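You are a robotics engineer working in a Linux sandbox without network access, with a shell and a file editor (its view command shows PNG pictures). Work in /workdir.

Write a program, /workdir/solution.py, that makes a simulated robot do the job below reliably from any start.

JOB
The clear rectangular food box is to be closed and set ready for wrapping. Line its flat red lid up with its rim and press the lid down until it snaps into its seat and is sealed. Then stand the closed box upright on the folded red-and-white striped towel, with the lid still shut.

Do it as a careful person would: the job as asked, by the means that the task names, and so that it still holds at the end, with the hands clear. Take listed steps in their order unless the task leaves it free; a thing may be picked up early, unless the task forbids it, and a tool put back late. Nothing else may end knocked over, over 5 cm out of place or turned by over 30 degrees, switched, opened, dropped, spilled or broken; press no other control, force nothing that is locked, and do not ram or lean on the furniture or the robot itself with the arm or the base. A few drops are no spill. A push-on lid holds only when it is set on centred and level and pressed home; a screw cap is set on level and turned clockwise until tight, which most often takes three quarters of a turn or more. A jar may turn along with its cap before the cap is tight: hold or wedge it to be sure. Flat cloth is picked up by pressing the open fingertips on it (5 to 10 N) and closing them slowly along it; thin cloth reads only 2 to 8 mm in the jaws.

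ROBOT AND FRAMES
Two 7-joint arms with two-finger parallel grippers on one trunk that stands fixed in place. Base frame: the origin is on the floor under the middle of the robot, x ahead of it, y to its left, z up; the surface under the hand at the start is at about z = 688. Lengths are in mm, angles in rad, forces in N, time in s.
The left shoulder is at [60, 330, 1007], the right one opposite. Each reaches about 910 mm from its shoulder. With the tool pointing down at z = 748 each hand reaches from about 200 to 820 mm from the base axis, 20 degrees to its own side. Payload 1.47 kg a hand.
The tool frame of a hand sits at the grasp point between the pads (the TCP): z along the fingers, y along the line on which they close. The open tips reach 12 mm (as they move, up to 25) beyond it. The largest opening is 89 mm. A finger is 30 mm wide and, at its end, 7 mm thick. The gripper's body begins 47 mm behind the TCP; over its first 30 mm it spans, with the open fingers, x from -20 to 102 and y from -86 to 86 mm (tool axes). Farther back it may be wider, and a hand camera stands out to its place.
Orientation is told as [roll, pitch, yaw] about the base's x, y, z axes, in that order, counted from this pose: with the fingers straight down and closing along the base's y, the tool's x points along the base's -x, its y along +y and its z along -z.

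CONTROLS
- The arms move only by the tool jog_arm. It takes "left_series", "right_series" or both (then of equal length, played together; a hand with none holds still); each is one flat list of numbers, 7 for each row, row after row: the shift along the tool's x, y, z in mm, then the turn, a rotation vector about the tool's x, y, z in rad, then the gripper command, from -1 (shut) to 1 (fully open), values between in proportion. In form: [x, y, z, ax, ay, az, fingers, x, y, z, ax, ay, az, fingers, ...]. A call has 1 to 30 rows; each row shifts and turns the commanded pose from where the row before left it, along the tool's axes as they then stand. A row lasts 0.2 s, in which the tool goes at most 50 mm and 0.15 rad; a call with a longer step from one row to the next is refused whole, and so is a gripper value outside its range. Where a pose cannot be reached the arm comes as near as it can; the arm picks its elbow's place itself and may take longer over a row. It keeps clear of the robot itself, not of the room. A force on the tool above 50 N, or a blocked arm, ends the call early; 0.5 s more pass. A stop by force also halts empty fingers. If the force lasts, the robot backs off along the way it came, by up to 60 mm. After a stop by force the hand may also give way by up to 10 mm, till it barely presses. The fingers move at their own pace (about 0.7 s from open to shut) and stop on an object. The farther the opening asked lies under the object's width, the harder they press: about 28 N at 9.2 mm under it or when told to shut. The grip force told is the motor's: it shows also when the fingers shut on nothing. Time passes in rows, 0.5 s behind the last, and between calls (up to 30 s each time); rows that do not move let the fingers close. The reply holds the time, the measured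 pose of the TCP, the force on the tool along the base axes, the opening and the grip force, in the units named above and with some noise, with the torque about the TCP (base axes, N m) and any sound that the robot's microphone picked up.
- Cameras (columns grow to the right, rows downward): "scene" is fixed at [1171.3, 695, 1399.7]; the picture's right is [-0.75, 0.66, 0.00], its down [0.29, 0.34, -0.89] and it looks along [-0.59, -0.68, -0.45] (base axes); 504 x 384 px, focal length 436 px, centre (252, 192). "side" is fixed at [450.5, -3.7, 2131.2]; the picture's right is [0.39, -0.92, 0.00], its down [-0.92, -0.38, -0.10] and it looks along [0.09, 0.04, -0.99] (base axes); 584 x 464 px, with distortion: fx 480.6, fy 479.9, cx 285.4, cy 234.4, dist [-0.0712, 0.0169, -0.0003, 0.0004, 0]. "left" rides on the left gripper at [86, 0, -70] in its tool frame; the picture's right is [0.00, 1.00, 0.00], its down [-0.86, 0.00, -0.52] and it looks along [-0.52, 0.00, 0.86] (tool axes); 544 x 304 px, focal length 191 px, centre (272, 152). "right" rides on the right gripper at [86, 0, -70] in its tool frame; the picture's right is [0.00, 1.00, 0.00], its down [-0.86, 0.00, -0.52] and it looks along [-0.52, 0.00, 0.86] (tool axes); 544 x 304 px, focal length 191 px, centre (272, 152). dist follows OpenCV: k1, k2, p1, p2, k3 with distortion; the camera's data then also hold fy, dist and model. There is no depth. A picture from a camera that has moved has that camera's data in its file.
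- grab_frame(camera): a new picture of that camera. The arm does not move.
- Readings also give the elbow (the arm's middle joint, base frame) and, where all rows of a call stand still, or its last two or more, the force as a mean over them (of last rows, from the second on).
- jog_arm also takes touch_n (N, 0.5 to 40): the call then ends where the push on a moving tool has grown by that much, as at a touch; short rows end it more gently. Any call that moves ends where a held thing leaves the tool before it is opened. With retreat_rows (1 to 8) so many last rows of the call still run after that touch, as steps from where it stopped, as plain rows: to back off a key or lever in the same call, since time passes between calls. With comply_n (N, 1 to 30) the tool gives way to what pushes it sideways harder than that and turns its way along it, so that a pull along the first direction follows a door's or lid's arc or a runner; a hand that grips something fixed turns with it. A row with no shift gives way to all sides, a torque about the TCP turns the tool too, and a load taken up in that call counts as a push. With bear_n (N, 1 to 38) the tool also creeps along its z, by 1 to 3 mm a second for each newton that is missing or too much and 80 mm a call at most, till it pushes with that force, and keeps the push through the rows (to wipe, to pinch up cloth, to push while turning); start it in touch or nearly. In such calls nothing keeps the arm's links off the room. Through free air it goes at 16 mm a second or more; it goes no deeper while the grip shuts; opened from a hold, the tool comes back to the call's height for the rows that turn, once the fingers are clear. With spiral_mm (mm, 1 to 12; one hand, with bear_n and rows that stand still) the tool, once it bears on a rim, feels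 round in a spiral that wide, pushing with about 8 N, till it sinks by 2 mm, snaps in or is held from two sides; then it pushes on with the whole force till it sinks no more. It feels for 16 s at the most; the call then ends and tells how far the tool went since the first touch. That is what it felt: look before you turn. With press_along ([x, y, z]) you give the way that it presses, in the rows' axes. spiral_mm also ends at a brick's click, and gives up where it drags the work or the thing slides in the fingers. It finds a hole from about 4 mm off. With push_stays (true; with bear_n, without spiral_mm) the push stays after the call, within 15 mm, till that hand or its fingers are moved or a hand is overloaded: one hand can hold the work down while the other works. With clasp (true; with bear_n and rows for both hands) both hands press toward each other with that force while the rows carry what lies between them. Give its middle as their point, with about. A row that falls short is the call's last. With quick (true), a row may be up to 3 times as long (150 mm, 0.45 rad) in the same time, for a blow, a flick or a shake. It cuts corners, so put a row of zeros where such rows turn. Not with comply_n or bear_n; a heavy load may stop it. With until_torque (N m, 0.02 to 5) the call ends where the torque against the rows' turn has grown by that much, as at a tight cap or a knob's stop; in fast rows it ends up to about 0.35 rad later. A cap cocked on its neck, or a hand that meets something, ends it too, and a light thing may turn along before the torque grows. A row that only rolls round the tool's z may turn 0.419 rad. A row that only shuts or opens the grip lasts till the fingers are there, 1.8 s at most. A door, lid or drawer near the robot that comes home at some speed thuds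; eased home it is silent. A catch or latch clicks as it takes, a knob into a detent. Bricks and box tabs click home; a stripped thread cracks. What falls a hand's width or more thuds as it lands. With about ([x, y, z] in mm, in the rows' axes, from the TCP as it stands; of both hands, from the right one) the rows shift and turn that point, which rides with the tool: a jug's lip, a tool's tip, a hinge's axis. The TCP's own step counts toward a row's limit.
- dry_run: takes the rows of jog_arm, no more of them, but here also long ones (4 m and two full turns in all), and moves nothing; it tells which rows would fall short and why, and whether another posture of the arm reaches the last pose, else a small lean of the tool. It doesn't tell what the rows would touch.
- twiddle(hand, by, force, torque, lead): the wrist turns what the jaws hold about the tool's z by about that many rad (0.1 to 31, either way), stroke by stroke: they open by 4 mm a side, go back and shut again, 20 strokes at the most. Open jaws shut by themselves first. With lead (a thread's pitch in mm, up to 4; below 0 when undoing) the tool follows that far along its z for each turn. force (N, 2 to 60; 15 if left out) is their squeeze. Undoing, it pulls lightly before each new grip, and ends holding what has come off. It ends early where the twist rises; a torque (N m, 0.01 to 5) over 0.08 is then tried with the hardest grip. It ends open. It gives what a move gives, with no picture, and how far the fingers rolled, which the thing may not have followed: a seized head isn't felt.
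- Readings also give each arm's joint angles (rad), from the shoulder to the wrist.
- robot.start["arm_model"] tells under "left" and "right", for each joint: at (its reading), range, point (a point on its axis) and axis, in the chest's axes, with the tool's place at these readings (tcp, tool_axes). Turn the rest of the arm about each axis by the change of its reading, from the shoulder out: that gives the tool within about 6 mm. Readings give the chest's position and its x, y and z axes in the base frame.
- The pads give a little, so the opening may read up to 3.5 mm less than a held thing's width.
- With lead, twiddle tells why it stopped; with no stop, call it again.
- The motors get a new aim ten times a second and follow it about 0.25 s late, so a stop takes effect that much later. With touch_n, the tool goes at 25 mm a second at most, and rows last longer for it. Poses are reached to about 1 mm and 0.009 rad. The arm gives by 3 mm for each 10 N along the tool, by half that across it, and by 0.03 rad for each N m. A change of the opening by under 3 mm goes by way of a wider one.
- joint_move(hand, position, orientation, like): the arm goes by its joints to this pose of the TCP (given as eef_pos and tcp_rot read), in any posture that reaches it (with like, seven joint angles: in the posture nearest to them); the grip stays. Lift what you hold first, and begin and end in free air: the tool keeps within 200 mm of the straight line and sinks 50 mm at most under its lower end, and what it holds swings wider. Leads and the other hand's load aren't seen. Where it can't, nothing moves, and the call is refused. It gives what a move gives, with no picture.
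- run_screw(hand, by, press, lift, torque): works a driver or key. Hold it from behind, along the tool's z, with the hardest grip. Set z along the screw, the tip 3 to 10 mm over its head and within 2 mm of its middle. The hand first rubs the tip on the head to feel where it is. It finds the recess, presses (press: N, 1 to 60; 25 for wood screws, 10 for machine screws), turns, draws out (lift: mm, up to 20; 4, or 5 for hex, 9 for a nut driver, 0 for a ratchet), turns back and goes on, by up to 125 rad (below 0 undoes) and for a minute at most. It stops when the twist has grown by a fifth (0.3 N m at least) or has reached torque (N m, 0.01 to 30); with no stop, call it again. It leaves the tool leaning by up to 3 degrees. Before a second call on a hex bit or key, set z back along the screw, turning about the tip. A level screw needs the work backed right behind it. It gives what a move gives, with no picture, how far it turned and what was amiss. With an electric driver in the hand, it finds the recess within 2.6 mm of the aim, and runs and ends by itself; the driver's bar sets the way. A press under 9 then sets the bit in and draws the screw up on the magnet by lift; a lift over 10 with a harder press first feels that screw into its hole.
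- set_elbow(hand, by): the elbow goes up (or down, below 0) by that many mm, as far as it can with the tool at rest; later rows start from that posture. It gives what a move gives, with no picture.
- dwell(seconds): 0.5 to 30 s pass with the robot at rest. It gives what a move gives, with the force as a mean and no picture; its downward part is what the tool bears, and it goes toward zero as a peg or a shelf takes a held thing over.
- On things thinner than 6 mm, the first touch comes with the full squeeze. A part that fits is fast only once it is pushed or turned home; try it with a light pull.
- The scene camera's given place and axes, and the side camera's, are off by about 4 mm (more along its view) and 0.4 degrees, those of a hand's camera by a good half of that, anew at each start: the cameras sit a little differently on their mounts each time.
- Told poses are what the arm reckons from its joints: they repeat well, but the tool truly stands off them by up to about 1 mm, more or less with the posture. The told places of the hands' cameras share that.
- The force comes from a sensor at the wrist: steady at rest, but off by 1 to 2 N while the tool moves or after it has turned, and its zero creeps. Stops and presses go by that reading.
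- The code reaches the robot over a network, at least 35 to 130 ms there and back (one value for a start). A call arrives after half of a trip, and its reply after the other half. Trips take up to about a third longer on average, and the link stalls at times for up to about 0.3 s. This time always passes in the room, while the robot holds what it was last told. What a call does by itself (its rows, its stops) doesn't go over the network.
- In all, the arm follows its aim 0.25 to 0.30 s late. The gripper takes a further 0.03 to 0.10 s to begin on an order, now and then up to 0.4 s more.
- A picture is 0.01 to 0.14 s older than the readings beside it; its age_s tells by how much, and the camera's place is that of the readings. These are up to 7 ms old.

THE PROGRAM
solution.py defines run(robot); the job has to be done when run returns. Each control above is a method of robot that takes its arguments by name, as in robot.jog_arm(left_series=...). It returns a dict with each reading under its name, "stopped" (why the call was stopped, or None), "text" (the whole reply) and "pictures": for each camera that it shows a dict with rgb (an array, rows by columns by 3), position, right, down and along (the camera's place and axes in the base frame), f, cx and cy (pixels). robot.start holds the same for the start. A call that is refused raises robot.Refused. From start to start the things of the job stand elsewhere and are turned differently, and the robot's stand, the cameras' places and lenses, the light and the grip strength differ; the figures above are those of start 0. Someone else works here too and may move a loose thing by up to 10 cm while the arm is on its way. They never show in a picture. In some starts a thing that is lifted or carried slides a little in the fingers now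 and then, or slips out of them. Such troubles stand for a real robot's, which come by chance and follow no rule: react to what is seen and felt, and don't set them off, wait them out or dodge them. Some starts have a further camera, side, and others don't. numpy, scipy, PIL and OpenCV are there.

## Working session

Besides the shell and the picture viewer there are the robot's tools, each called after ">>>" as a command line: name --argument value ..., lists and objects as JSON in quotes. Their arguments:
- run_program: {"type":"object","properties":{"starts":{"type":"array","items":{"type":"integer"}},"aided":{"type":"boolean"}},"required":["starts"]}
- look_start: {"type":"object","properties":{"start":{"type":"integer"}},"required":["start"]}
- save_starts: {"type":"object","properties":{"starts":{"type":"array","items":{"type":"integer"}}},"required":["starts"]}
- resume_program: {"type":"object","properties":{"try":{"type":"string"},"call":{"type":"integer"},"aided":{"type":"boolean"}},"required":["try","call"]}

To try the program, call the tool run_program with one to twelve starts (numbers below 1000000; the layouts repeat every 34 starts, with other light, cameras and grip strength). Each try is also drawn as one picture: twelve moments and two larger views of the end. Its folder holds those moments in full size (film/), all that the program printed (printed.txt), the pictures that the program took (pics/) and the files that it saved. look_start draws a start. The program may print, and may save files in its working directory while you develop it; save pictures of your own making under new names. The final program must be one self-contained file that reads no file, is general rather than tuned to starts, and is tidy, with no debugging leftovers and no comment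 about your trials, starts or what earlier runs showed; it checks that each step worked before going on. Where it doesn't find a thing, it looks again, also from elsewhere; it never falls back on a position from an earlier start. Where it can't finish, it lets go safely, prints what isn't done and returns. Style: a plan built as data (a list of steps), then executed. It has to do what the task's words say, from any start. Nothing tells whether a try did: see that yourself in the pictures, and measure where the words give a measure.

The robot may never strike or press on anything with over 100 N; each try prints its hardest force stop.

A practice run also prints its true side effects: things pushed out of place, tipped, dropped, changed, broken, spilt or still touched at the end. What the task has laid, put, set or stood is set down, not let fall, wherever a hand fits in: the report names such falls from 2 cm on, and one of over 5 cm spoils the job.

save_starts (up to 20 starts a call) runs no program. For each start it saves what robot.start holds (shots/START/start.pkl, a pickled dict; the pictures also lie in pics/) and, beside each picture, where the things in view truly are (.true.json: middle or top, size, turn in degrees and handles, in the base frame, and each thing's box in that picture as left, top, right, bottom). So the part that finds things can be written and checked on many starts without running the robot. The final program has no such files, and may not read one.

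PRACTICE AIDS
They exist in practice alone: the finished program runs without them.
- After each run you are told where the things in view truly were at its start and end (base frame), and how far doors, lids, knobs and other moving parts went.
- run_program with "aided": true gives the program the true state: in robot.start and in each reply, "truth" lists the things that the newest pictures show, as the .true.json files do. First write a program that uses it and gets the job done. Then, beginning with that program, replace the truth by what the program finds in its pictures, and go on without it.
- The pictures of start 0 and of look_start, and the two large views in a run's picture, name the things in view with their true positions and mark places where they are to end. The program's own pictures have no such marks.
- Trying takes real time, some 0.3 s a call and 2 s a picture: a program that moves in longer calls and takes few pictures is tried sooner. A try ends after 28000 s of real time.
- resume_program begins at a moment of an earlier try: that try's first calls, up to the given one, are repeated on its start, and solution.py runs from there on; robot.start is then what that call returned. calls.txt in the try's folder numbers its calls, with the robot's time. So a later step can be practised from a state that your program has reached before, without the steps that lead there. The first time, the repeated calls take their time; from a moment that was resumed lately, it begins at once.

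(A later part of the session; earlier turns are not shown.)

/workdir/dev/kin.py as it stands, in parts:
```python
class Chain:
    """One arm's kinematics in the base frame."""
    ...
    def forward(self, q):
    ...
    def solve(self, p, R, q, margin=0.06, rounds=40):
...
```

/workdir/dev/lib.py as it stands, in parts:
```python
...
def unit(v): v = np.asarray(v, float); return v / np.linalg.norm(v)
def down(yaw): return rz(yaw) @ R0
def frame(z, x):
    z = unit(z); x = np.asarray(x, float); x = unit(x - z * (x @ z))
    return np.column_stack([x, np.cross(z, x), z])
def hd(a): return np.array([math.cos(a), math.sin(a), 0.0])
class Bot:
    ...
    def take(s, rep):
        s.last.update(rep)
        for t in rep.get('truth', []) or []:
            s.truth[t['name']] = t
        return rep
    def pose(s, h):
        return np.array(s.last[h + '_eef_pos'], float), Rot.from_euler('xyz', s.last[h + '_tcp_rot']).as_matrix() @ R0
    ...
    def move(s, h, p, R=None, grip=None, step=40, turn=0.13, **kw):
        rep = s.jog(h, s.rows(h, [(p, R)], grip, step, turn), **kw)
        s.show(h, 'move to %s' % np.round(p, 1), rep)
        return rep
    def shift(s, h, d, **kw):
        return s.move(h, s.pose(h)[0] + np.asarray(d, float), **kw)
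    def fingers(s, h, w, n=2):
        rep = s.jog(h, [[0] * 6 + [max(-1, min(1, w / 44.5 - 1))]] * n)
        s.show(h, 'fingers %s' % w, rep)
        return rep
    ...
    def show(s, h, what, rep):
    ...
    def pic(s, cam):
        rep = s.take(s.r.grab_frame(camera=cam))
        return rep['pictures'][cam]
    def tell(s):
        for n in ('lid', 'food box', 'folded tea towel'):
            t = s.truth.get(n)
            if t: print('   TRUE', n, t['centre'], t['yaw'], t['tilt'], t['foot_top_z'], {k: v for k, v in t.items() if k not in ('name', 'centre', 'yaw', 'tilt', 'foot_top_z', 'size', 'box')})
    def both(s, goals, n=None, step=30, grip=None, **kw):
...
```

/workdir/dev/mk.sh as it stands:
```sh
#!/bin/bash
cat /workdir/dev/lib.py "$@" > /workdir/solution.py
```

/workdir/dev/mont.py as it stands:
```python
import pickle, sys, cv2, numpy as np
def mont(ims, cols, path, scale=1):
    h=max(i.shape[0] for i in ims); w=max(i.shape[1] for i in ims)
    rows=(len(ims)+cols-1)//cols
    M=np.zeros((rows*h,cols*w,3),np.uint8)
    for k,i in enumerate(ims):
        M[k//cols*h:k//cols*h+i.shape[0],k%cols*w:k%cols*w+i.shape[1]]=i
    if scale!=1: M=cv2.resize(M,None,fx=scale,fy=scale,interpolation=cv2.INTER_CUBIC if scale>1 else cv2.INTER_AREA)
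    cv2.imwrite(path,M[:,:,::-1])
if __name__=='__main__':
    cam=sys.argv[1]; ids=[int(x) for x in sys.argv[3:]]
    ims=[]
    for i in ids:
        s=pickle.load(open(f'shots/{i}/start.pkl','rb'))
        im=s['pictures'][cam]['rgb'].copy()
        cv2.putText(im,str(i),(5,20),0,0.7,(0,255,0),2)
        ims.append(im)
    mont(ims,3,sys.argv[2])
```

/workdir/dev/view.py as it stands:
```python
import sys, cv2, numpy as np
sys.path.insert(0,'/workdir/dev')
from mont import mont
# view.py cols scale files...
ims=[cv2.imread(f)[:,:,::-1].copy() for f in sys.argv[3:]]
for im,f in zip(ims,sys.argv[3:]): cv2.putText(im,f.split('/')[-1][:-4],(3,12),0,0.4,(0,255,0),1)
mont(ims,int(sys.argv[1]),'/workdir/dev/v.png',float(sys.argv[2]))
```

View /workdir/dev/v.png

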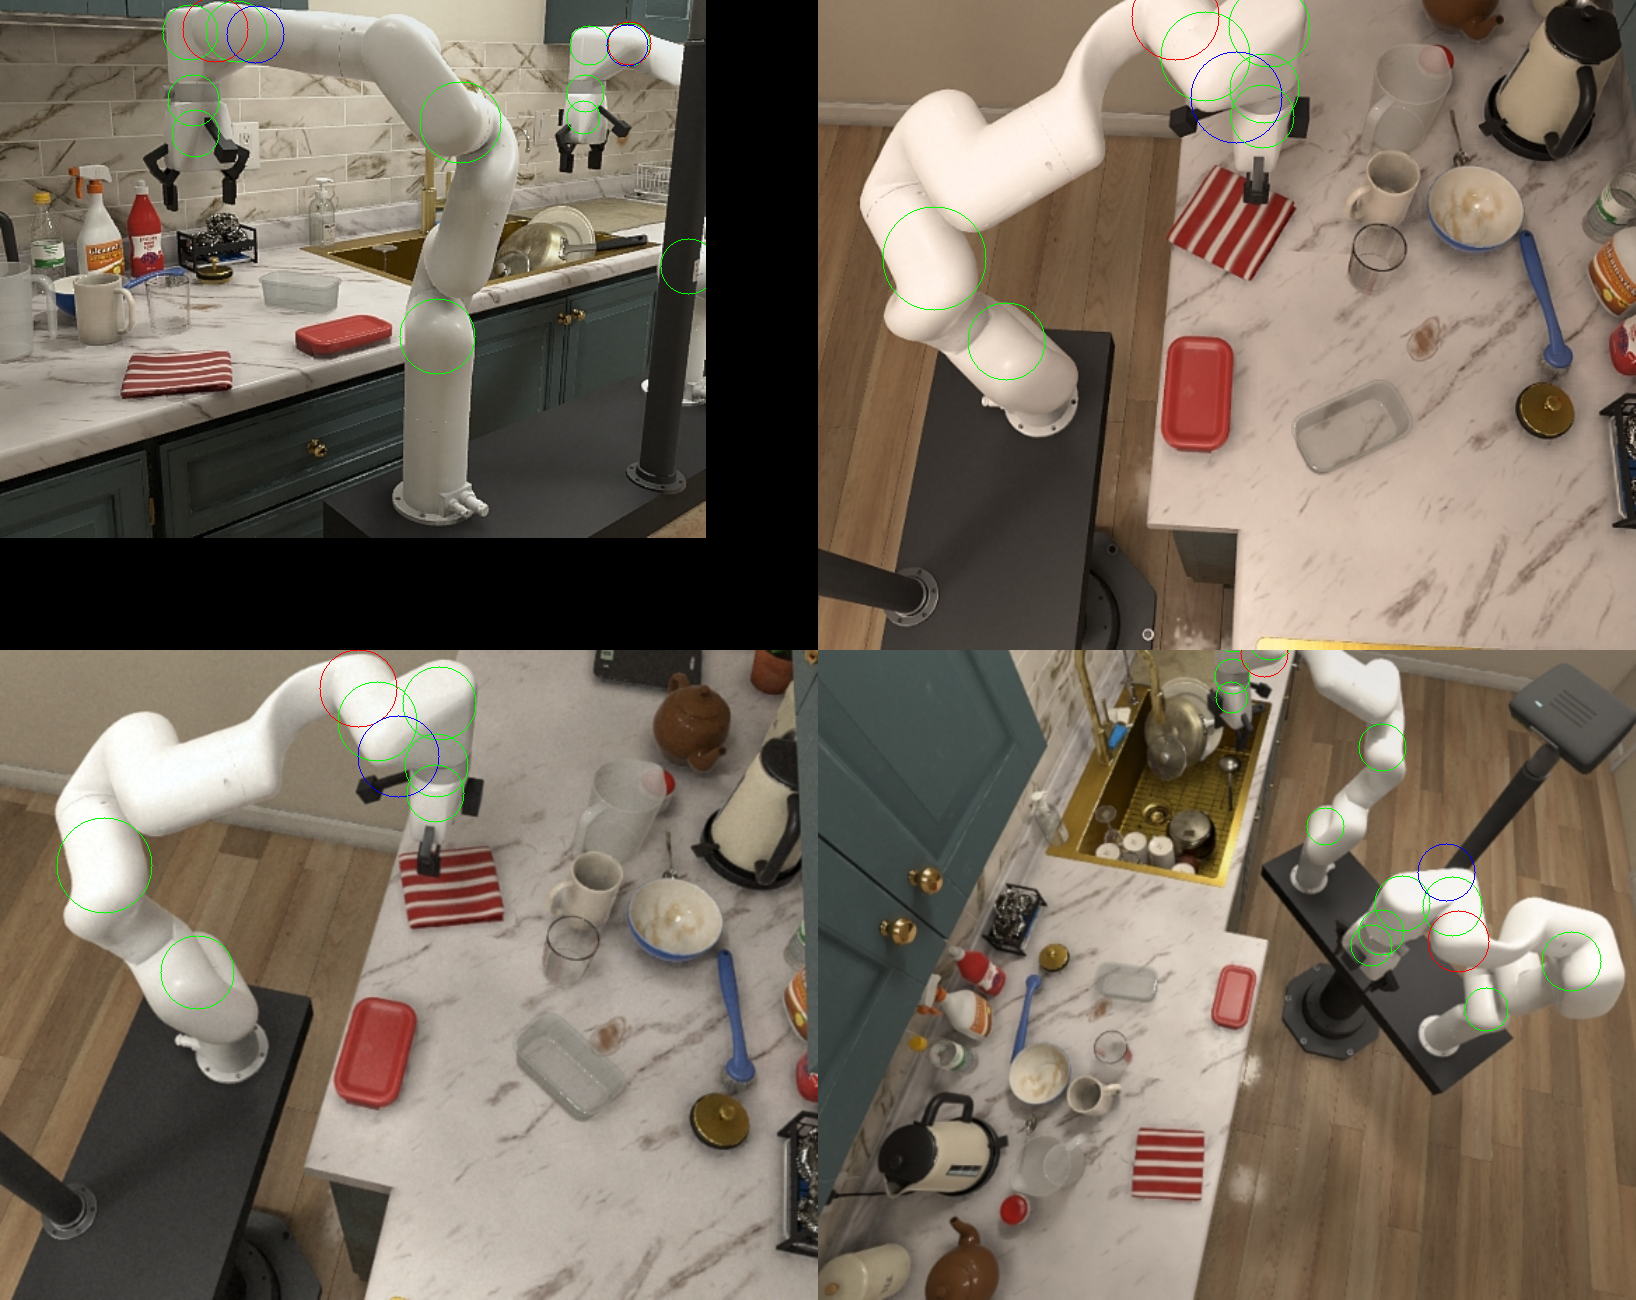

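```bash
cd /workdir; cat > dev/k2.py <<'E'
exec(open('/workdir/dev/lib.py').read()); exec(open('/workdir/dev/kin.py').read())
import json, glob
def truth(i):
    th={}
    for f in glob.glob(f'/workdir/shots/{i}/pics/*.true.json'):
        for t in json.load(open(f))['things']: th[t['name']]=t
    return th
def clear(ch,q):
    p,R,P,W=ch.forward(q)
    back=P[5]-W[4]*np.sign(W[4]@(P[5]-P[3]))*150
    pts=[(P[3],60),(P[5],44),(P[5]+60*W[5],44),(back+20*W[5],44),(p-247*R[:,2],44)]
    return min(x[2]-r for x,r in pts)-910
rng=np.random.default_rng(0)
for i in (0,12,13,3,11):
    s=pickle.load(open(f'/workdir/shots/{i}/start.pkl','rb')); t=np.array(truth(i)['folded tea towel']['centre'])
    ch=Chain(s['arm_model']['left'],np.array(s['chest position']),s['chest axes'])
    print('start',i,t)
    al=math.radians(22)
    for hdg in range(-40,141,20):
        u=hd(math.radians(hdg)); R=frame(u*math.cos(al)-Z*math.sin(al),Z); p=t-50*u; p[2]=930
        best={}
        for k in range(40):
            q=ch.solve(p,R,ch.at+rng.normal(size=7)*[.7,.5,1,.4,1.5,1,1.5])
            if q is None: continue
            key=(int(abs(q[4])>math.pi/2),int(q[5]>0)); c=clear(ch,q)
            if abs(q[1])<1.6 and ch.forward(q)[2][3][2]>1050 and (key not in best or c>best[key][0]): best[key]=(c,q)
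        print('  ',hdg,' | '.join(f'{k} {v[0]:.0f} {np.round(v[1],1)}' for k,v in sorted(best.items())))
E
python3 dev/k2.py
```

```text
start 0 [832. 224. 918.]
   -40 (0, 0) 44 [ 0.1  1.1 -0.6  1.1 -1.2 -1.1  1.2] | (0, 1) 65 [-0.5  0.7  0.7  1.6  1.5  0.4 -2.2] | (1, 0) 40 [-0.3  1.   0.2  1.1 -1.7 -0.7  1.2] | (1, 1) 64 [-0.2  0.6  0.2  1.6  1.7  0.6 -2.2]
   -20 (0, 0) 5 [ 2.4 -1.1 -1.9  1.8  0.5 -0.6 -1.5] | (1, 1) 69 [ 0.2  0.6 -0.1  1.7  2.4  0.4 -2.5]
   0 (0, 0) 21 [ 0.8  0.9 -0.9  1.9 -0.2 -0.6  0.8] | (1, 1) 69 [ 0.9  0.8 -0.8  1.6  3.   0.2 -2.4]
   20 (0, 0) 69 [ 1.   1.  -1.2  1.6 -1.3 -0.   2.2] | (0, 1) 69 [ 1.   0.9 -1.1  1.6 -1.4  0.   2.3] | (1, 0) 37 [ 1.   1.2 -1.1  1.1  3.  -0.3 -1.9] | (1, 1) 69 [ 0.8  0.7 -0.7  1.6 -1.7  0.3  2.3]
   40 (1, 1) 69 [ 0.3  0.8  0.2  1.4 -1.6  1.1  2. ]
   60 
   80 
   100 
   120 
   140 
start 12 [905. 208. 918.]
   -40 (0, 1) 43 [-0.1  0.9  0.1  1.2  1.5  0.6 -1.9] | (1, 1) 42 [-0.   0.9  0.   1.2  1.6  0.6 -1.9]
   -20 (0, 0) 68 [ 2.6 -1.4 -1.7  1.3  1.  -0.5 -2.2] | (1, 0) 69 [-0.3  1.   0.7  1.1  2.4 -0.1 -3. ] | (1, 1) 69 [-0.1  0.9  0.3  1.2  2.2  0.1 -2.5]
   0 (0, 0) 56 [ 0.7  1.1 -1.   1.4 -0.6 -0.4  1.4] | (1, 0) 69 [ 0.6  1.  -0.6  1.   3.  -0.1 -2.5] | (1, 1) 69 [ 3.  -0.9 -2.7  1.3 -2.3  0.3  2.1]
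   20 (0, 1) 69 [ 0.6  1.  -0.7  1.3 -1.2  0.3  1.9]
   40 (0, 1) 69 [ 0.5  1.1 -0.4  0.8 -1.   0.9  1.7] | (1, 1) 68 [ 0.2  1.2  0.6  0.8 -1.9  1.2  1.8]
   60 
   80 
   100 
   120 
   140 
start 13 [663. 104. 918.]
   -40 (0, 0) 36 [ 2.2 -1.4 -1.5  2.3  0.6 -0.7 -1.9] | (1, 1) 69 [ 1.   0.2 -0.8  2.2  2.3  0.7 -2.4]
   -20 (0, 0) 13 [-1.9 -0.6  2.1  2.4 -0.3 -0.9  0.7] | (1, 1) 69 [-1.5 -0.6  1.8  2.2  2.8  0.5 -2.3]
   0 (0, 0) 31 [-1.5 -1.   1.8  2.4  0.  -0.5  1. ] | (1, 1) 69 [-0.   0.2  0.5  2.2 -2.3  0.7  2.5]
   20 (0, 0) -20 [ 0.3  0.9  0.8  1.7  1.2 -1.4 -0.9] | (0, 1) 69 [ 1.5  0.5 -1.   2.1 -1.5  0.6  2.3] | (1, 0) 9 [-1.6 -1.1  2.   1.6  2.8 -0.5 -1.5] | (1, 1) 69 [ 0.7  0.3 -0.   2.1 -1.7  0.9  2.3]
   40 (0, 1) 69 [ 0.7  0.5  0.1  1.8 -1.4  1.3  2.2] | (1, 0) -8 [ 0.9  1.2 -0.3  0.9  2.1 -1.3 -1.2] | (1, 1) 69 [ 0.2  0.7  0.7  1.7 -1.6  1.6  2.3]
   60 (0, 1) 69 [ 0.5  0.9  0.6  1.2 -1.5  1.9  2.2] | (1, 1) 69 [ 0.2  1.4  1.4  1.2 -2.3  2.3  2.1]
   80 
   100 
   120 
   140 
start 3 [384. 552. 918.]
   -40 (0, 1) 69 [ 1.7 -0.1 -3.   2.3  1.   1.5 -2.5]
   -20 (0, 1) 69 [-0.2 -0.4 -1.1  2.7  1.1  1.  -2.4]
   0 (0, 1) 69 [-0.3 -0.8 -0.9  3.   1.3  0.5 -2.3] | (1, 0) 68 [ 0.3 -1.2 -1.5  2.6  3.  -0.3  1.9] | (1, 1) 69 [ 1.   0.8 -2.2  3.   1.8  1.7 -2.3]
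   20 (1, 1) 69 [-0.4 -0.8 -0.5  3.   2.4  0.3 -2.9]
   40 (1, 1) 69 [-0.8 -0.8  0.4  3.  -3.   0.3 -3. ]
   60 (1, 0) 69 [-1.3 -1.1  1.2  2.8 -2.4 -0.1 -2.8] | (1, 1) 69 [ 0.5 -0.8 -0.6  3.1 -1.9  1.3  2.2]
   80 (0, 1) 69 [ 0.7 -0.4 -0.6  2.8 -1.5  1.4  2.5] | (1, 0) 49 [ 1.5  1.3 -1.6  2.4 -2.8 -0.5 -2. ] | (1, 1) 69 [ 1.5 -1.  -1.2  2.8 -1.8  2.1  2.4]
   100 (0, 1) 69 [-1.5 -0.9  1.5  2.6 -0.4  0.9  2. ] | (1, 0) -2 [-2.  -1.1  1.8  2.   3.  -0.9 -1.3]
   120 (0, 1) 69 [ 2.  -1.  -1.7  2.1 -1.3  2.4  2.8] | (1, 0) -7 [-2.4 -1.1  2.   1.6  3.  -1.3 -1.2]
   140 (0, 1) 69 [-0.1  0.5  0.1  1.8 -0.7  1.9  2.6]
start 11 [378. 633. 918.]
   -40 (0, 1) 69 [-1.   0.4 -0.4  2.   1.   1.7 -2.5] | (1, 0) 49 [ 1.2 -1.2 -2.   1.4 -3.  -1.3  1.3]
   -20 (0, 1) 69 [-0.9  0.1 -0.5  2.4  1.2  1.4 -2.5] | (1, 0) 56 [ 0.8 -1.2 -1.9  1.9 -3.  -0.9  1.4]
   0 (0, 0) 2 [-0.6  0.6 -0.9  2.5 -1.5 -1.6  0.3] | (0, 1) 69 [-1.2 -0.2 -0.2  2.7  1.5  1.1 -2.4] | (1, 0) 64 [ 0.5 -1.1 -1.7  2.3 -3.  -0.4  1.5]
   20 (0, 0) -2 [-1.6  0.2  0.2  2.9 -1.1 -1.1  0.1] | (1, 1) 69 [ 0.2 -1.1 -1.5  2.7 -3.   0.   1.7]
   40 (0, 0) 7 [-2.7 -0.5  1.7  3.1 -0.4 -1.4  0.5] | (1, 1) 69 [-0.  -0.9 -1.1  2.9 -2.9  0.4  2.2]
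   60 (0, 0) 69 [-2.  -1.4  1.4  3.1 -0.6 -0.8  1.7] | (1, 1) 69 [-0.7 -0.5  0.1  2.9 -2.3  0.6  2.6]
   80 (0, 1) 69 [-1.5 -0.8  1.2  2.8 -1.3  0.3  2.4] | (1, 1) 69 [ 1.  -0.8 -1.1  2.8 -1.9  1.7  2.3]
   100 (0, 1) 69 [-0.8 -0.   0.7  2.5 -1.3  1.3  2.4] | (1, 1) 69 [ 1.6 -1.3 -1.4  2.5 -1.9  2.5  2.4]
   120 (0, 1) 69 [-0.6  0.3  0.5  2.2 -1.1  1.6  2.5] | (1, 0) -21 [ 0.1  0.8 -0.3  1.7  2.3 -1.4 -0.7]
   140 (0, 1) 69 [-0.1  0.5 -0.1  1.8 -0.8  1.7  2.5]
```

```bash
cd /workdir; cat >> dev/lib.py <<'E'
def leaning(*parts):
    """tool z for leans (direction the wrist leans to, angle)"""
    return unit(-Z - sum(d * math.tan(a) for d, a in parts))
def rad(d): return math.radians(d)
E
cat > dev/e10.py <<'E'
def run(robot):
    b = Bot(robot); b.quiet = True
    W = np.array([628, -133, 940.]); H = rad(-55)
    box = b.truth['food box']; cb = np.array(box['centre']); ab = rad(box['yaw'])
    h = 'right'
    def pinch(c, a, z):
        out = hd(a - math.pi / 2); R = frame(leaning((out, rad(6))), hd(a))
        p = c + 39.5 * out; p[2] = z
        return p, R
    b.move('left', [380, 300, 1150], down(rad(135)), grip=-1)
    b.move(h, [450, -330, 1120], down(rad(90)), grip=40 / 44.5 - 1)
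    b.move(h, *pinch(cb, ab, 1010)); b.pic(h)
    b.quiet = False
    b.move(h, *pinch(cb, ab, 970), step=10)
    b.fingers(h, 0); b.pic(h); b.tell()
    b.move(h, *pinch(cb, ab, 973)); b.pic(h); b.tell()
    b.move(h, *pinch(W, H, 973), step=20); b.pic(h); b.tell()
    b.move(h, *pinch(W, H, 969), step=1, touch_n=2)
    b.fingers(h, 30); b.shift(h, [0, 0, 70]); b.pic(h); b.tell()
    b.quiet = True
    c = np.array(b.truth['lid']['centre']); a = rad(45)
    sg = {'left': 1, 'right': -1}
    def at(h, c, a, gap, z):
        o = sg[h] * hd(a); v = hd(a + math.pi / 2)
        zt = leaning((o, rad(15)), (v, rad(0 if h == 'left' else 12)))
        x = np.cross(o, zt); x *= np.sign(x @ -v); R = frame(zt, x)
        y = R[:, 1] * np.sign(R[:, 1] @ o)
        p = c + o * (85 + gap); p[2] = z
        return p + 13 * y - 14 * zt, R
    b.move('right', *at('right', c, a, 30, 1030), grip=-1)
    b.move('left', *at('left', c, a, 30, 1030), grip=-1)
    b.pic('left'); b.pic('right')
    b.quiet = False
    b.both({h: at(h, c, a, 10, 975) for h in sg})
    b.both({h: at(h, c, a, 8, 931) for h in sg}, step=15)
    b.both({h: at(h, c, a, -1, 931) for h in sg}, step=2)
    def go(d, turn, n):
        pr, Rr = b.pose('right'); mid = (pr + b.pose('left')[0]) / 2
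        ser = {}
        for h in sg:
            R = b.pose(h)[1]; out = []
            for k in range(n):
                w = R.T @ Z * turn / n
                out += [*(R.T @ d / n), *w, -1]; R = R @ Rot.from_rotvec(w).as_matrix()
            ser[h + '_series'] = [float(x) for x in out]
        rep = b.take(robot.jog_arm(**ser, bear_n=8, clasp=True, about=[float(x) for x in Rr.T @ (mid - pr)]))
        for h in sg: b.show(h, 'clasp', rep)
        b.pic('left'); b.tell()
    go(0 * Z, 0, 6)
    go(72 * Z, 0, 6)
    d = W - c; d[2] = 0
    go(d, H + math.pi - a, 16)
    b.pic('right'); b.pic('scene'); b.pic('side')
E
dev/mk.sh dev/e10.py
```

```text
(no output)
```

>>> run_program --starts '[1]' --aided true

```text
start 1: the program crashed; ended at 85 s after 32 calls; force stops 0; side effects: none; picture: runs/011_start1/film.png
truly, at the start (base frame, mm): food box middle [739.0, -186.0, 940.0], turned -30.0 degrees; folded tea towel middle [755.0, 133.0, 918.0], turned 100.0 degrees; lid middle [516.0, -21.0, 928.0], turned -135.0 degrees
truly, at the end (base frame, mm): food box middle [739.0, -186.0, 940.0], turned -30.0 degrees; folded tea towel middle [755.0, 133.0, 918.0], turned 100.0 degrees; lid middle [516.0, -21.0, 928.0], turned -135.0 degrees; tumbler middle [849.0, -49.0, 956.0], turned -135.0 degrees; mug middle [929.0, 26.0, 965.0], turned 165.0 degrees; mug middle [425.0, -497.0, 772.0], turned -16.0 degrees
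truly, parts that move: wide unit top drawer slides from 0 (shut) to 420 (open) mm: 0 at the start, 0 to 0 on the way, 0 at the end
 t 76.6
right move to [ 429.3 -304.1 1195.1] -> [429.3, -304.1, 1125.1] [0.002, 0.002, 1.268] F [-0.1, 0.1, -0.2] T [-0.02, -0.02, 0.0] w 30.0 0.0  t 77.5
      | right hand out of reach, approached as far as the arm can: row 1 (row 1: the arm would meet the robot's body; short by 35.0 mm and 0.0 rad)
   TRUE lid [516.0, -21.0, 928.0] -135.0 0 [920.0, 937.0] {}
   TRUE food box [739.0, -186.0, 940.0] -30.0 0 [910.0, 971.0] {}
   TRUE folded tea towel [755.0, 133.0, 918.0] 100.0 0 [909.0, 927.0] {}
      | 79.1 right hand out of reach, approached as far as the arm can: row 1 (row 1: the arm would meet the robot's body; short by 23.0 mm and 0.122 rad)
left both -> [607.5, 69.6, 1034.6] [0.255, 0.002, 2.358] F [-0.3, 0.2, 0.9] T [0.02, -0.09, 0.02] w 0.0 22.4  t 84.3
      | right hand out of reach, approached as far as the arm can: row 1 (row 1: the arm would meet the robot's body; short by 28.0 mm and 0.122 rad)
right both -> [429.3, -304.1, 1125.2] [0.002, 0.002, 1.268] F [0.1, 0.0, -0.1] T [0.01, 0.02, 0.0] w 0.0 22.6  t 84.3
      | right hand out of reach, approached as far as the arm can: row 1 (row 1: the arm would meet the robot's body; short by 28.0 mm and 0.122 rad)
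left both -> [606.9, 68.9, 1029.9] [0.255, 0.002, 2.359] F [-0.2, 0.2, 1.0] T [0.01, -0.07, 0.02] w 0.0 22.7  t 85.1
      | right hand out of reach, approached as far as the arm can: row 1 (row 1: the arm would meet the robot's body; short by 15.0 mm and 0.052 rad)
right both -> [429.3, -304.1, 1125.2] [0.002, 0.002, 1.268] F [0.0, 0.0, 0.1] T [0.0, 0.0, 0.0] w 0.0 22.7  t 85.1
      | right hand out of reach, approached as far as the arm can: row 1 (row 1: the arm would meet the robot's body; short by 15.0 mm and 0.052 rad)
Traceback (most recent call last):
  File "solution.py", line 125, in run
    b.both({h: at(h, c, a, -1, 931) for h in sg}, step=2)
    ~~~~~~^^^^^^^^^^^^^^^^^^^^^^^^^^^^^^^^^^^^^^^^^^^^^^^
  File "solution.py", line 83, in both
    rep = s.take(s.r.jog_arm(**ser, **kw))
                 ~~~~~~~~~~~^^^^^^^^^^^^^
Refused: series must be a list of 7 to 210 entries
```

```bash
cd /workdir; d=$(ls -d runs/* | tail -1); grep -v "towel" $d/printed.txt | head -22 | cut -c1-200; python3 dev/view.py 3 1.1 $(ls $d/pics/*.png | tail -n +5 )
```

```text
      | 7.5 right hand out of reach, approached as far as the arm can: row 11 (row 11: the arm would meet the robot's body; short by 7.0 mm and 0.052 rad)
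      | 8.4 right hand out of reach, approached as far as the arm can: row 1 (row 1: the arm would meet the robot's body; short by 29.0 mm and 0.122 rad)
right move to [ 719.2 -220.2  970. ] -> [428.8, -304.7, 1126.0] [0.002, 0.002, 1.268] F [-0.5, 0.1, 1.1] T [-0.04, -0.04, 0.02] w 39.7 0.1  t 10.2
      | right hand out of reach, approached as far as the arm can: row 1 (row 1: the arm would meet the robot's body; short by 10.0 mm and 0.035 rad)
right fingers 0 -> [428.8, -304.7, 1126.0] [0.002, 0.002, 1.268] F [-0.5, 0.1, 1.1] T [-0.04, -0.04, 0.02] w 0.0 22.6  t 11.7
   TRUE lid [516.0, -21.0, 928.0] -135.0 0 [920.0, 937.0] {}
   TRUE food box [739.0, -186.0, 940.0] -30.0 0 [910.0, 971.0] {}
right move to [ 719.2 -220.2  973. ] -> [428.8, -304.7, 1126.0] [0.002, 0.002, 1.268] F [-0.3, 0.2, 1.1] T [-0.05, 0.0, 0.02] w 0.0 23.0  t 12.7
      | right hand out of reach, approached as far as the arm can: row 1 (row 1: the arm would meet the robot's body; short by 31.0 mm and 0.122 rad)
   TRUE lid [516.0, -21.0, 928.0] -135.0 0 [920.0, 937.0] {}
   TRUE food box [739.0, -186.0, 940.0] -30.0 0 [910.0, 971.0] {}
right move to [ 595.6 -155.7  973. ] -> [429.3, -303.7, 1126.0] [0.002, 0.002, 1.268] F [-0.4, 0.1, 1.2] T [-0.03, -0.02, 0.02] w 0.0 23.3  t 13.7
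      | right hand out of reach, approached as far as the arm can: row 1 (row 1: the arm would meet the robot's body; short by 18.0 mm and 0.07 rad)
   TRUE lid [516.0, -21.0, 928.0] -135.0 0 [920.0, 937.0] {}
   TRUE food box [739.0, -186.0, 940.0] -30.0 0 [910.0, 971.0] {}
right move to [ 595.6 -155.7  969. ] -> [429.3, -304.1, 1125.2] [0.002, 0.002, 1.268] F [-0.1, -0.1, 0.0] T [0.01, -0.01, 0.0] w 0.0 22.7  t 75.2
right fingers 30 -> [429.3, -304.1, 1125.1] [0.002, 0.002, 1.268] F [-0.1, 0.1, 0.2] T [-0.02, -0.01, 0.0] w 30.0 0.0  t 76.6
right move to [ 429.3 -304.1 1195.1] -> [429.3, -304.1, 1125.1] [0.002, 0.002, 1.268] F [-0.1, 0.1, -0.2] T [-0.02, -0.02, 0.0] w 30.0 0.0  t 77.5
      | right hand out of reach, approached as far as the arm can: row 1 (row 1: the arm would meet the robot's body; short by 35.0 mm and 0.0 rad)
   TRUE lid [516.0, -21.0, 928.0] -135.0 0 [920.0, 937.0] {}
   TRUE food box [739.0, -186.0, 940.0] -30.0 0 [910.0, 971.0] {}
      | 79.1 right hand out of reach, approached as far as the arm can: row 1 (row 1: the arm would meet the robot's body; short by 23.0 mm and 0.122 rad)
```

View /workdir/dev/v.png

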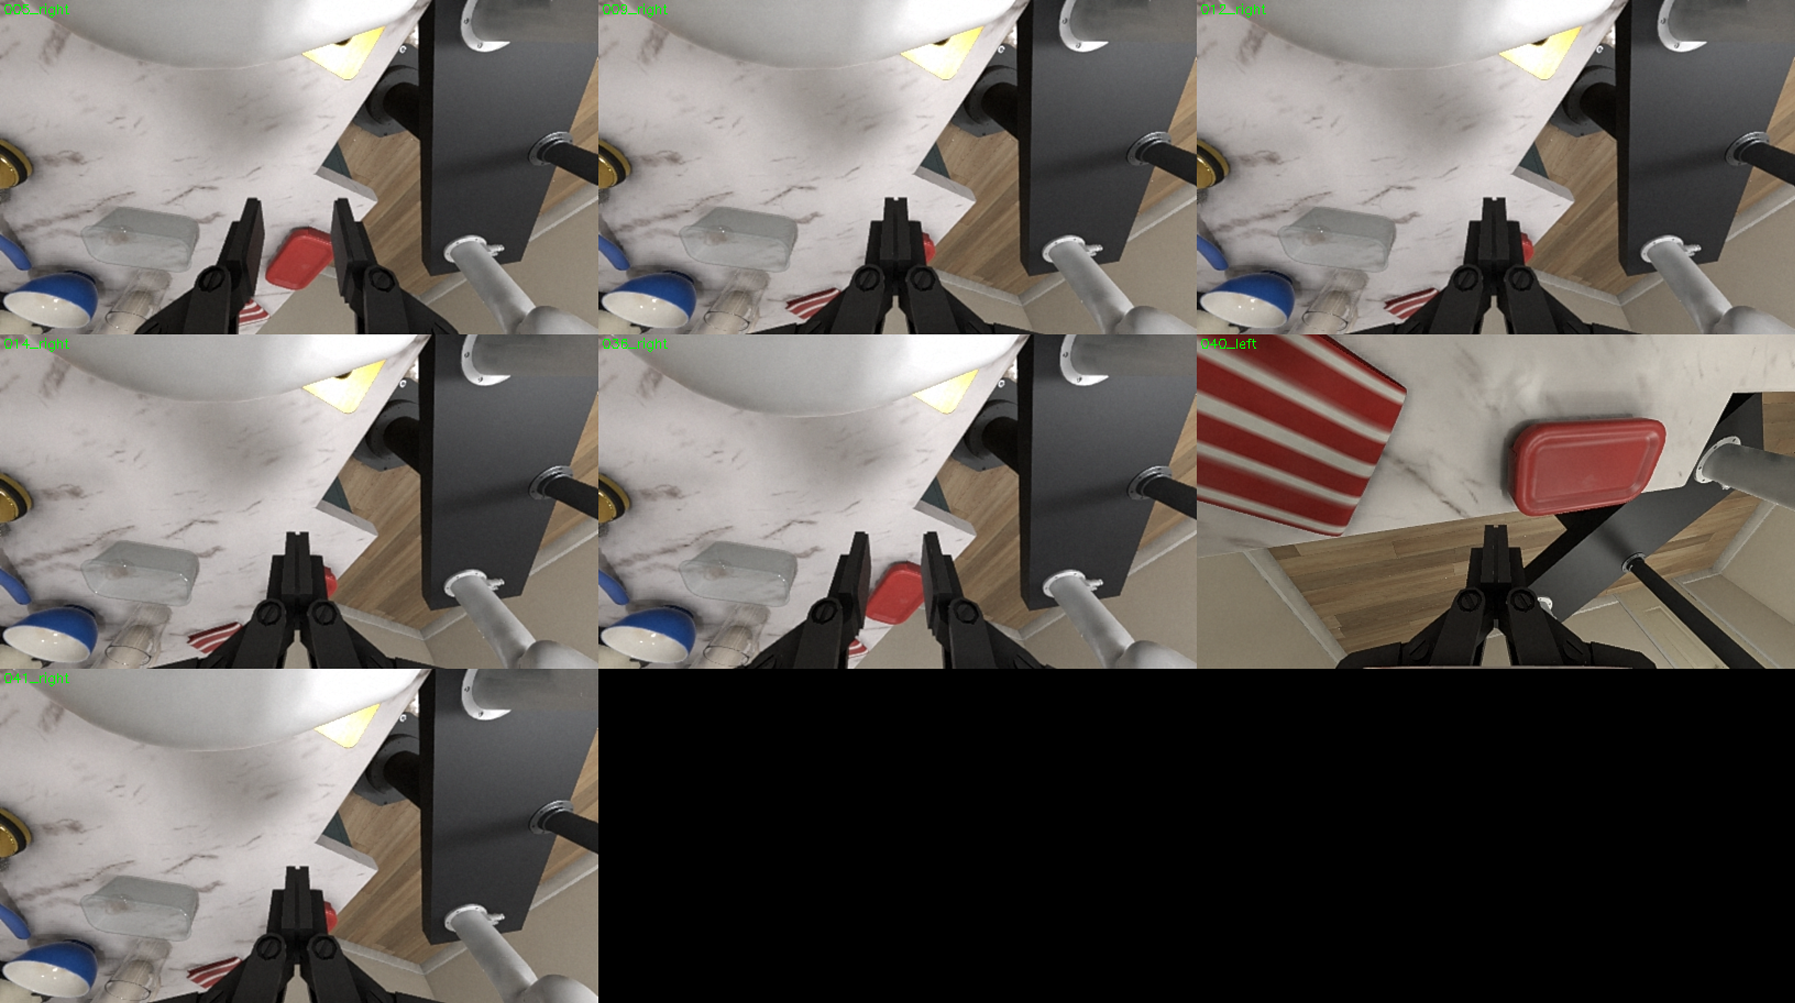

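```bash
cd /workdir; ls; ls dev runs; cat dev/lib.py; cat dev/kin.py; cat dev/mk.sh
```

```text
dev
pics
runs
shots
solution.py
start0
dev:
c1.png
c2.png
crop.py
e1.py
e10.py
e2.py
e3.py
e4.py
e5.py
e6.py
e7.py
e8.py
e9.py
k1.py
k2.py
kin.py
lib.py
m_scene.png
m_side.png
mk.sh
mont.py
summ.py
v.png
view.py

runs:
002_start0
003_start0
004_start0
005_start0
005_start1
005_start2
005_start5
006_start0
006_start2
007_start13
008_start13
009_start13
010_start0
011_start1
import math, pickle
import numpy as np
from scipy.spatial.transform import Rotation as Rot
np.set_printoptions(precision=2, suppress=True, linewidth=160)
R0 = np.diag([-1.0, 1.0, -1.0])
Z = np.array([0, 0, 1.0])
def rz(a): return Rot.from_rotvec([0, 0, a]).as_matrix()
def unit(v): v = np.asarray(v, float); return v / np.linalg.norm(v)
def down(yaw): return rz(yaw) @ R0
def frame(z, x):
    z = unit(z); x = np.asarray(x, float); x = unit(x - z * (x @ z))
    return np.column_stack([x, np.cross(z, x), z])
def hd(a): return np.array([math.cos(a), math.sin(a), 0.0])
class Bot:
    def __init__(s, robot):
        s.r = robot; s.last = dict(robot.start); s.grip = {}; s.pics = []
        for h in ('left', 'right'):
            s.grip[h] = 1.0 if s.last.get(h + '_width', 89) > 85 else -1.0
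        s.truth = {}
        s.take(robot.start)
    def take(s, rep):
        s.last.update(rep)
        for t in rep.get('truth', []) or []:
            s.truth[t['name']] = t
        return rep
    def pose(s, h):
        return np.array(s.last[h + '_eef_pos'], float), Rot.from_euler('xyz', s.last[h + '_tcp_rot']).as_matrix() @ R0
    def rows(s, h, way, grip=None, step=40, turn=0.13):
        p, R = s.pose(h); out = []
        g = s.grip[h] if grip is None else grip
        for p1, R1 in way:
            p1 = np.asarray(p1, float); R1 = R if R1 is None else R1
            w = Rot.from_matrix(R.T @ R1).as_rotvec()
            n = max(1, math.ceil(np.linalg.norm(p1 - p) / step), math.ceil(np.linalg.norm(w) / turn))
            d = (p1 - p) / n; dR = Rot.from_rotvec(w / n).as_matrix()
            for k in range(n):
                out.append([*(R.T @ d), *(w / n), g]); R = R @ dR
            p = p1
        return out
    def jog(s, h, rows, **kw):
        for k in range(0, len(rows), 30):
            rep = s.take(s.r.jog_arm(**{h + '_series': [float(x) for r in rows[k:k + 30] for x in r]}, **kw))
            s.grip[h] = rows[-1][6]
            if rep['stopped']: break
        return rep
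    def move(s, h, p, R=None, grip=None, step=40, turn=0.13, **kw):
        rep = s.jog(h, s.rows(h, [(p, R)], grip, step, turn), **kw)
        s.show(h, 'move to %s' % np.round(p, 1), rep)
        return rep
    def shift(s, h, d, **kw):
        return s.move(h, s.pose(h)[0] + np.asarray(d, float), **kw)
    def fingers(s, h, w, n=2):
        rep = s.jog(h, [[0] * 6 + [max(-1, min(1, w / 44.5 - 1))]] * n)
        s.show(h, 'fingers %s' % w, rep)
        return rep
    quiet = False
    def show(s, h, what, rep):
        l = s.last
        if s.quiet:
            for ln in rep['text'].split('\n'):
                if not ln.startswith(('left_', 'right_', 'chest', 'clock')) and 'joints allow' not in ln and 'as much as was asked' not in ln: print('      |', l['clock'], ln[:200])
            return
        print(h, what, '->', l[h + '_eef_pos'], l[h + '_tcp_rot'], 'F', l[h + '_wrist_force'], 'T', l[h + '_torque'], 'w', l[h + '_width'], l[h + '_gripper_force'], 'STOP' if rep['stopped'] else '', 't', l['clock'])
        for ln in rep['text'].split('\n'):
            if not ln.startswith(('left_', 'right_', 'chest', 'clock')) and 'joints allow' not in ln and 'as much as was asked' not in ln: print('      |', ln[:300])
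    def pic(s, cam):
        rep = s.take(s.r.grab_frame(camera=cam))
        return rep['pictures'][cam]
    def tell(s):
        for n in ('lid', 'food box', 'folded tea towel'):
            t = s.truth.get(n)
            if t: print('   TRUE', n, t['centre'], t['yaw'], t['tilt'], t['foot_top_z'], {k: v for k, v in t.items() if k not in ('name', 'centre', 'yaw', 'tilt', 'foot_top_z', 'size', 'box')})
    def both(s, goals, n=None, step=30, grip=None, **kw):
        N = n or max(len(s.rows(h, [g], step=step)) for h, g in goals.items())
        ser = {}
        for h, (p1, R1) in goals.items():
            p, R = s.pose(h); R1 = R if R1 is None else R1
            w = Rot.from_matrix(R.T @ R1).as_rotvec() / N; d = (np.asarray(p1, float) - p) / N; out = []
            if grip is not None: s.grip[h] = grip
            for k in range(N):
                out += [*(R.T @ d), *w, s.grip[h]]; R = R @ Rot.from_rotvec(w).as_matrix()
            ser[h + '_series'] = [float(x) for x in out]
        rep = s.take(s.r.jog_arm(**ser, **kw))
        for h in goals: s.show(h, 'both', rep)
        return rep
def leaning(*parts):
    """tool z for leans (direction the wrist leans to, angle)"""
    return unit(-Z - sum(d * math.tan(a) for d, a in parts))
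def rad(d): return math.radians(d)
class Chain:
    """One arm's kinematics in the base frame."""
    def __init__(self, model, chest, axes):
        A = np.array(axes, float).T
        self.at = np.array(model['at'], float)
        self.low, self.high = np.array(model['range'], float).T
        self.points = np.array(model['point'], float) @ A.T + chest
        self.axes = np.array([unit(A @ a) for a in np.array(model['axis'], float)])
        self.tcp = A @ np.array(model['tcp'], float) + chest
        self.tool = Rot.from_matrix(A @ np.array(model['tool_axes'], float).T).as_matrix()
        self.K = np.array([[[0, -z, y], [z, 0, -x], [-y, x, 0]] for x, y, z in self.axes])
        self.K2 = self.K @ self.K
    def forward(self, q):
        d = np.asarray(q, float) - self.at
        turns = np.eye(3) + np.sin(d)[:, None, None] * self.K + (1 - np.cos(d))[:, None, None] * self.K2
        R, t = np.eye(3), np.zeros(3)
        P, W = np.empty((7, 3)), np.empty((7, 3))
        for i in range(7):
            P[i] = R @ self.points[i] + t; W[i] = R @ self.axes[i]
            R = R @ turns[i]; t = P[i] - R @ self.points[i]
        return R @ self.tcp + t, R @ self.tool, P, W
    def solve(self, p, R, q, margin=0.06, rounds=40):
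        q = np.array(q, float)
        for _ in range(rounds):
            p1, R1, P, W = self.forward(q)
            e = np.r_[(p - p1) / 300, Rot.from_matrix(R @ R1.T).as_rotvec()]
            if np.linalg.norm(e) < 2e-3: return q
            J = np.vstack([np.cross(W, p1 - P).T / 300, W.T])
            dq = J.T @ np.linalg.solve(J @ J.T + 1e-3 * np.eye(6), e)
            dq *= min(1, 0.5 / np.abs(dq).max())
            q = np.clip(q + dq, self.low + margin, self.high - margin)
        return None
#!/bin/bash
cat /workdir/dev/lib.py "$@" > /workdir/solution.py
```

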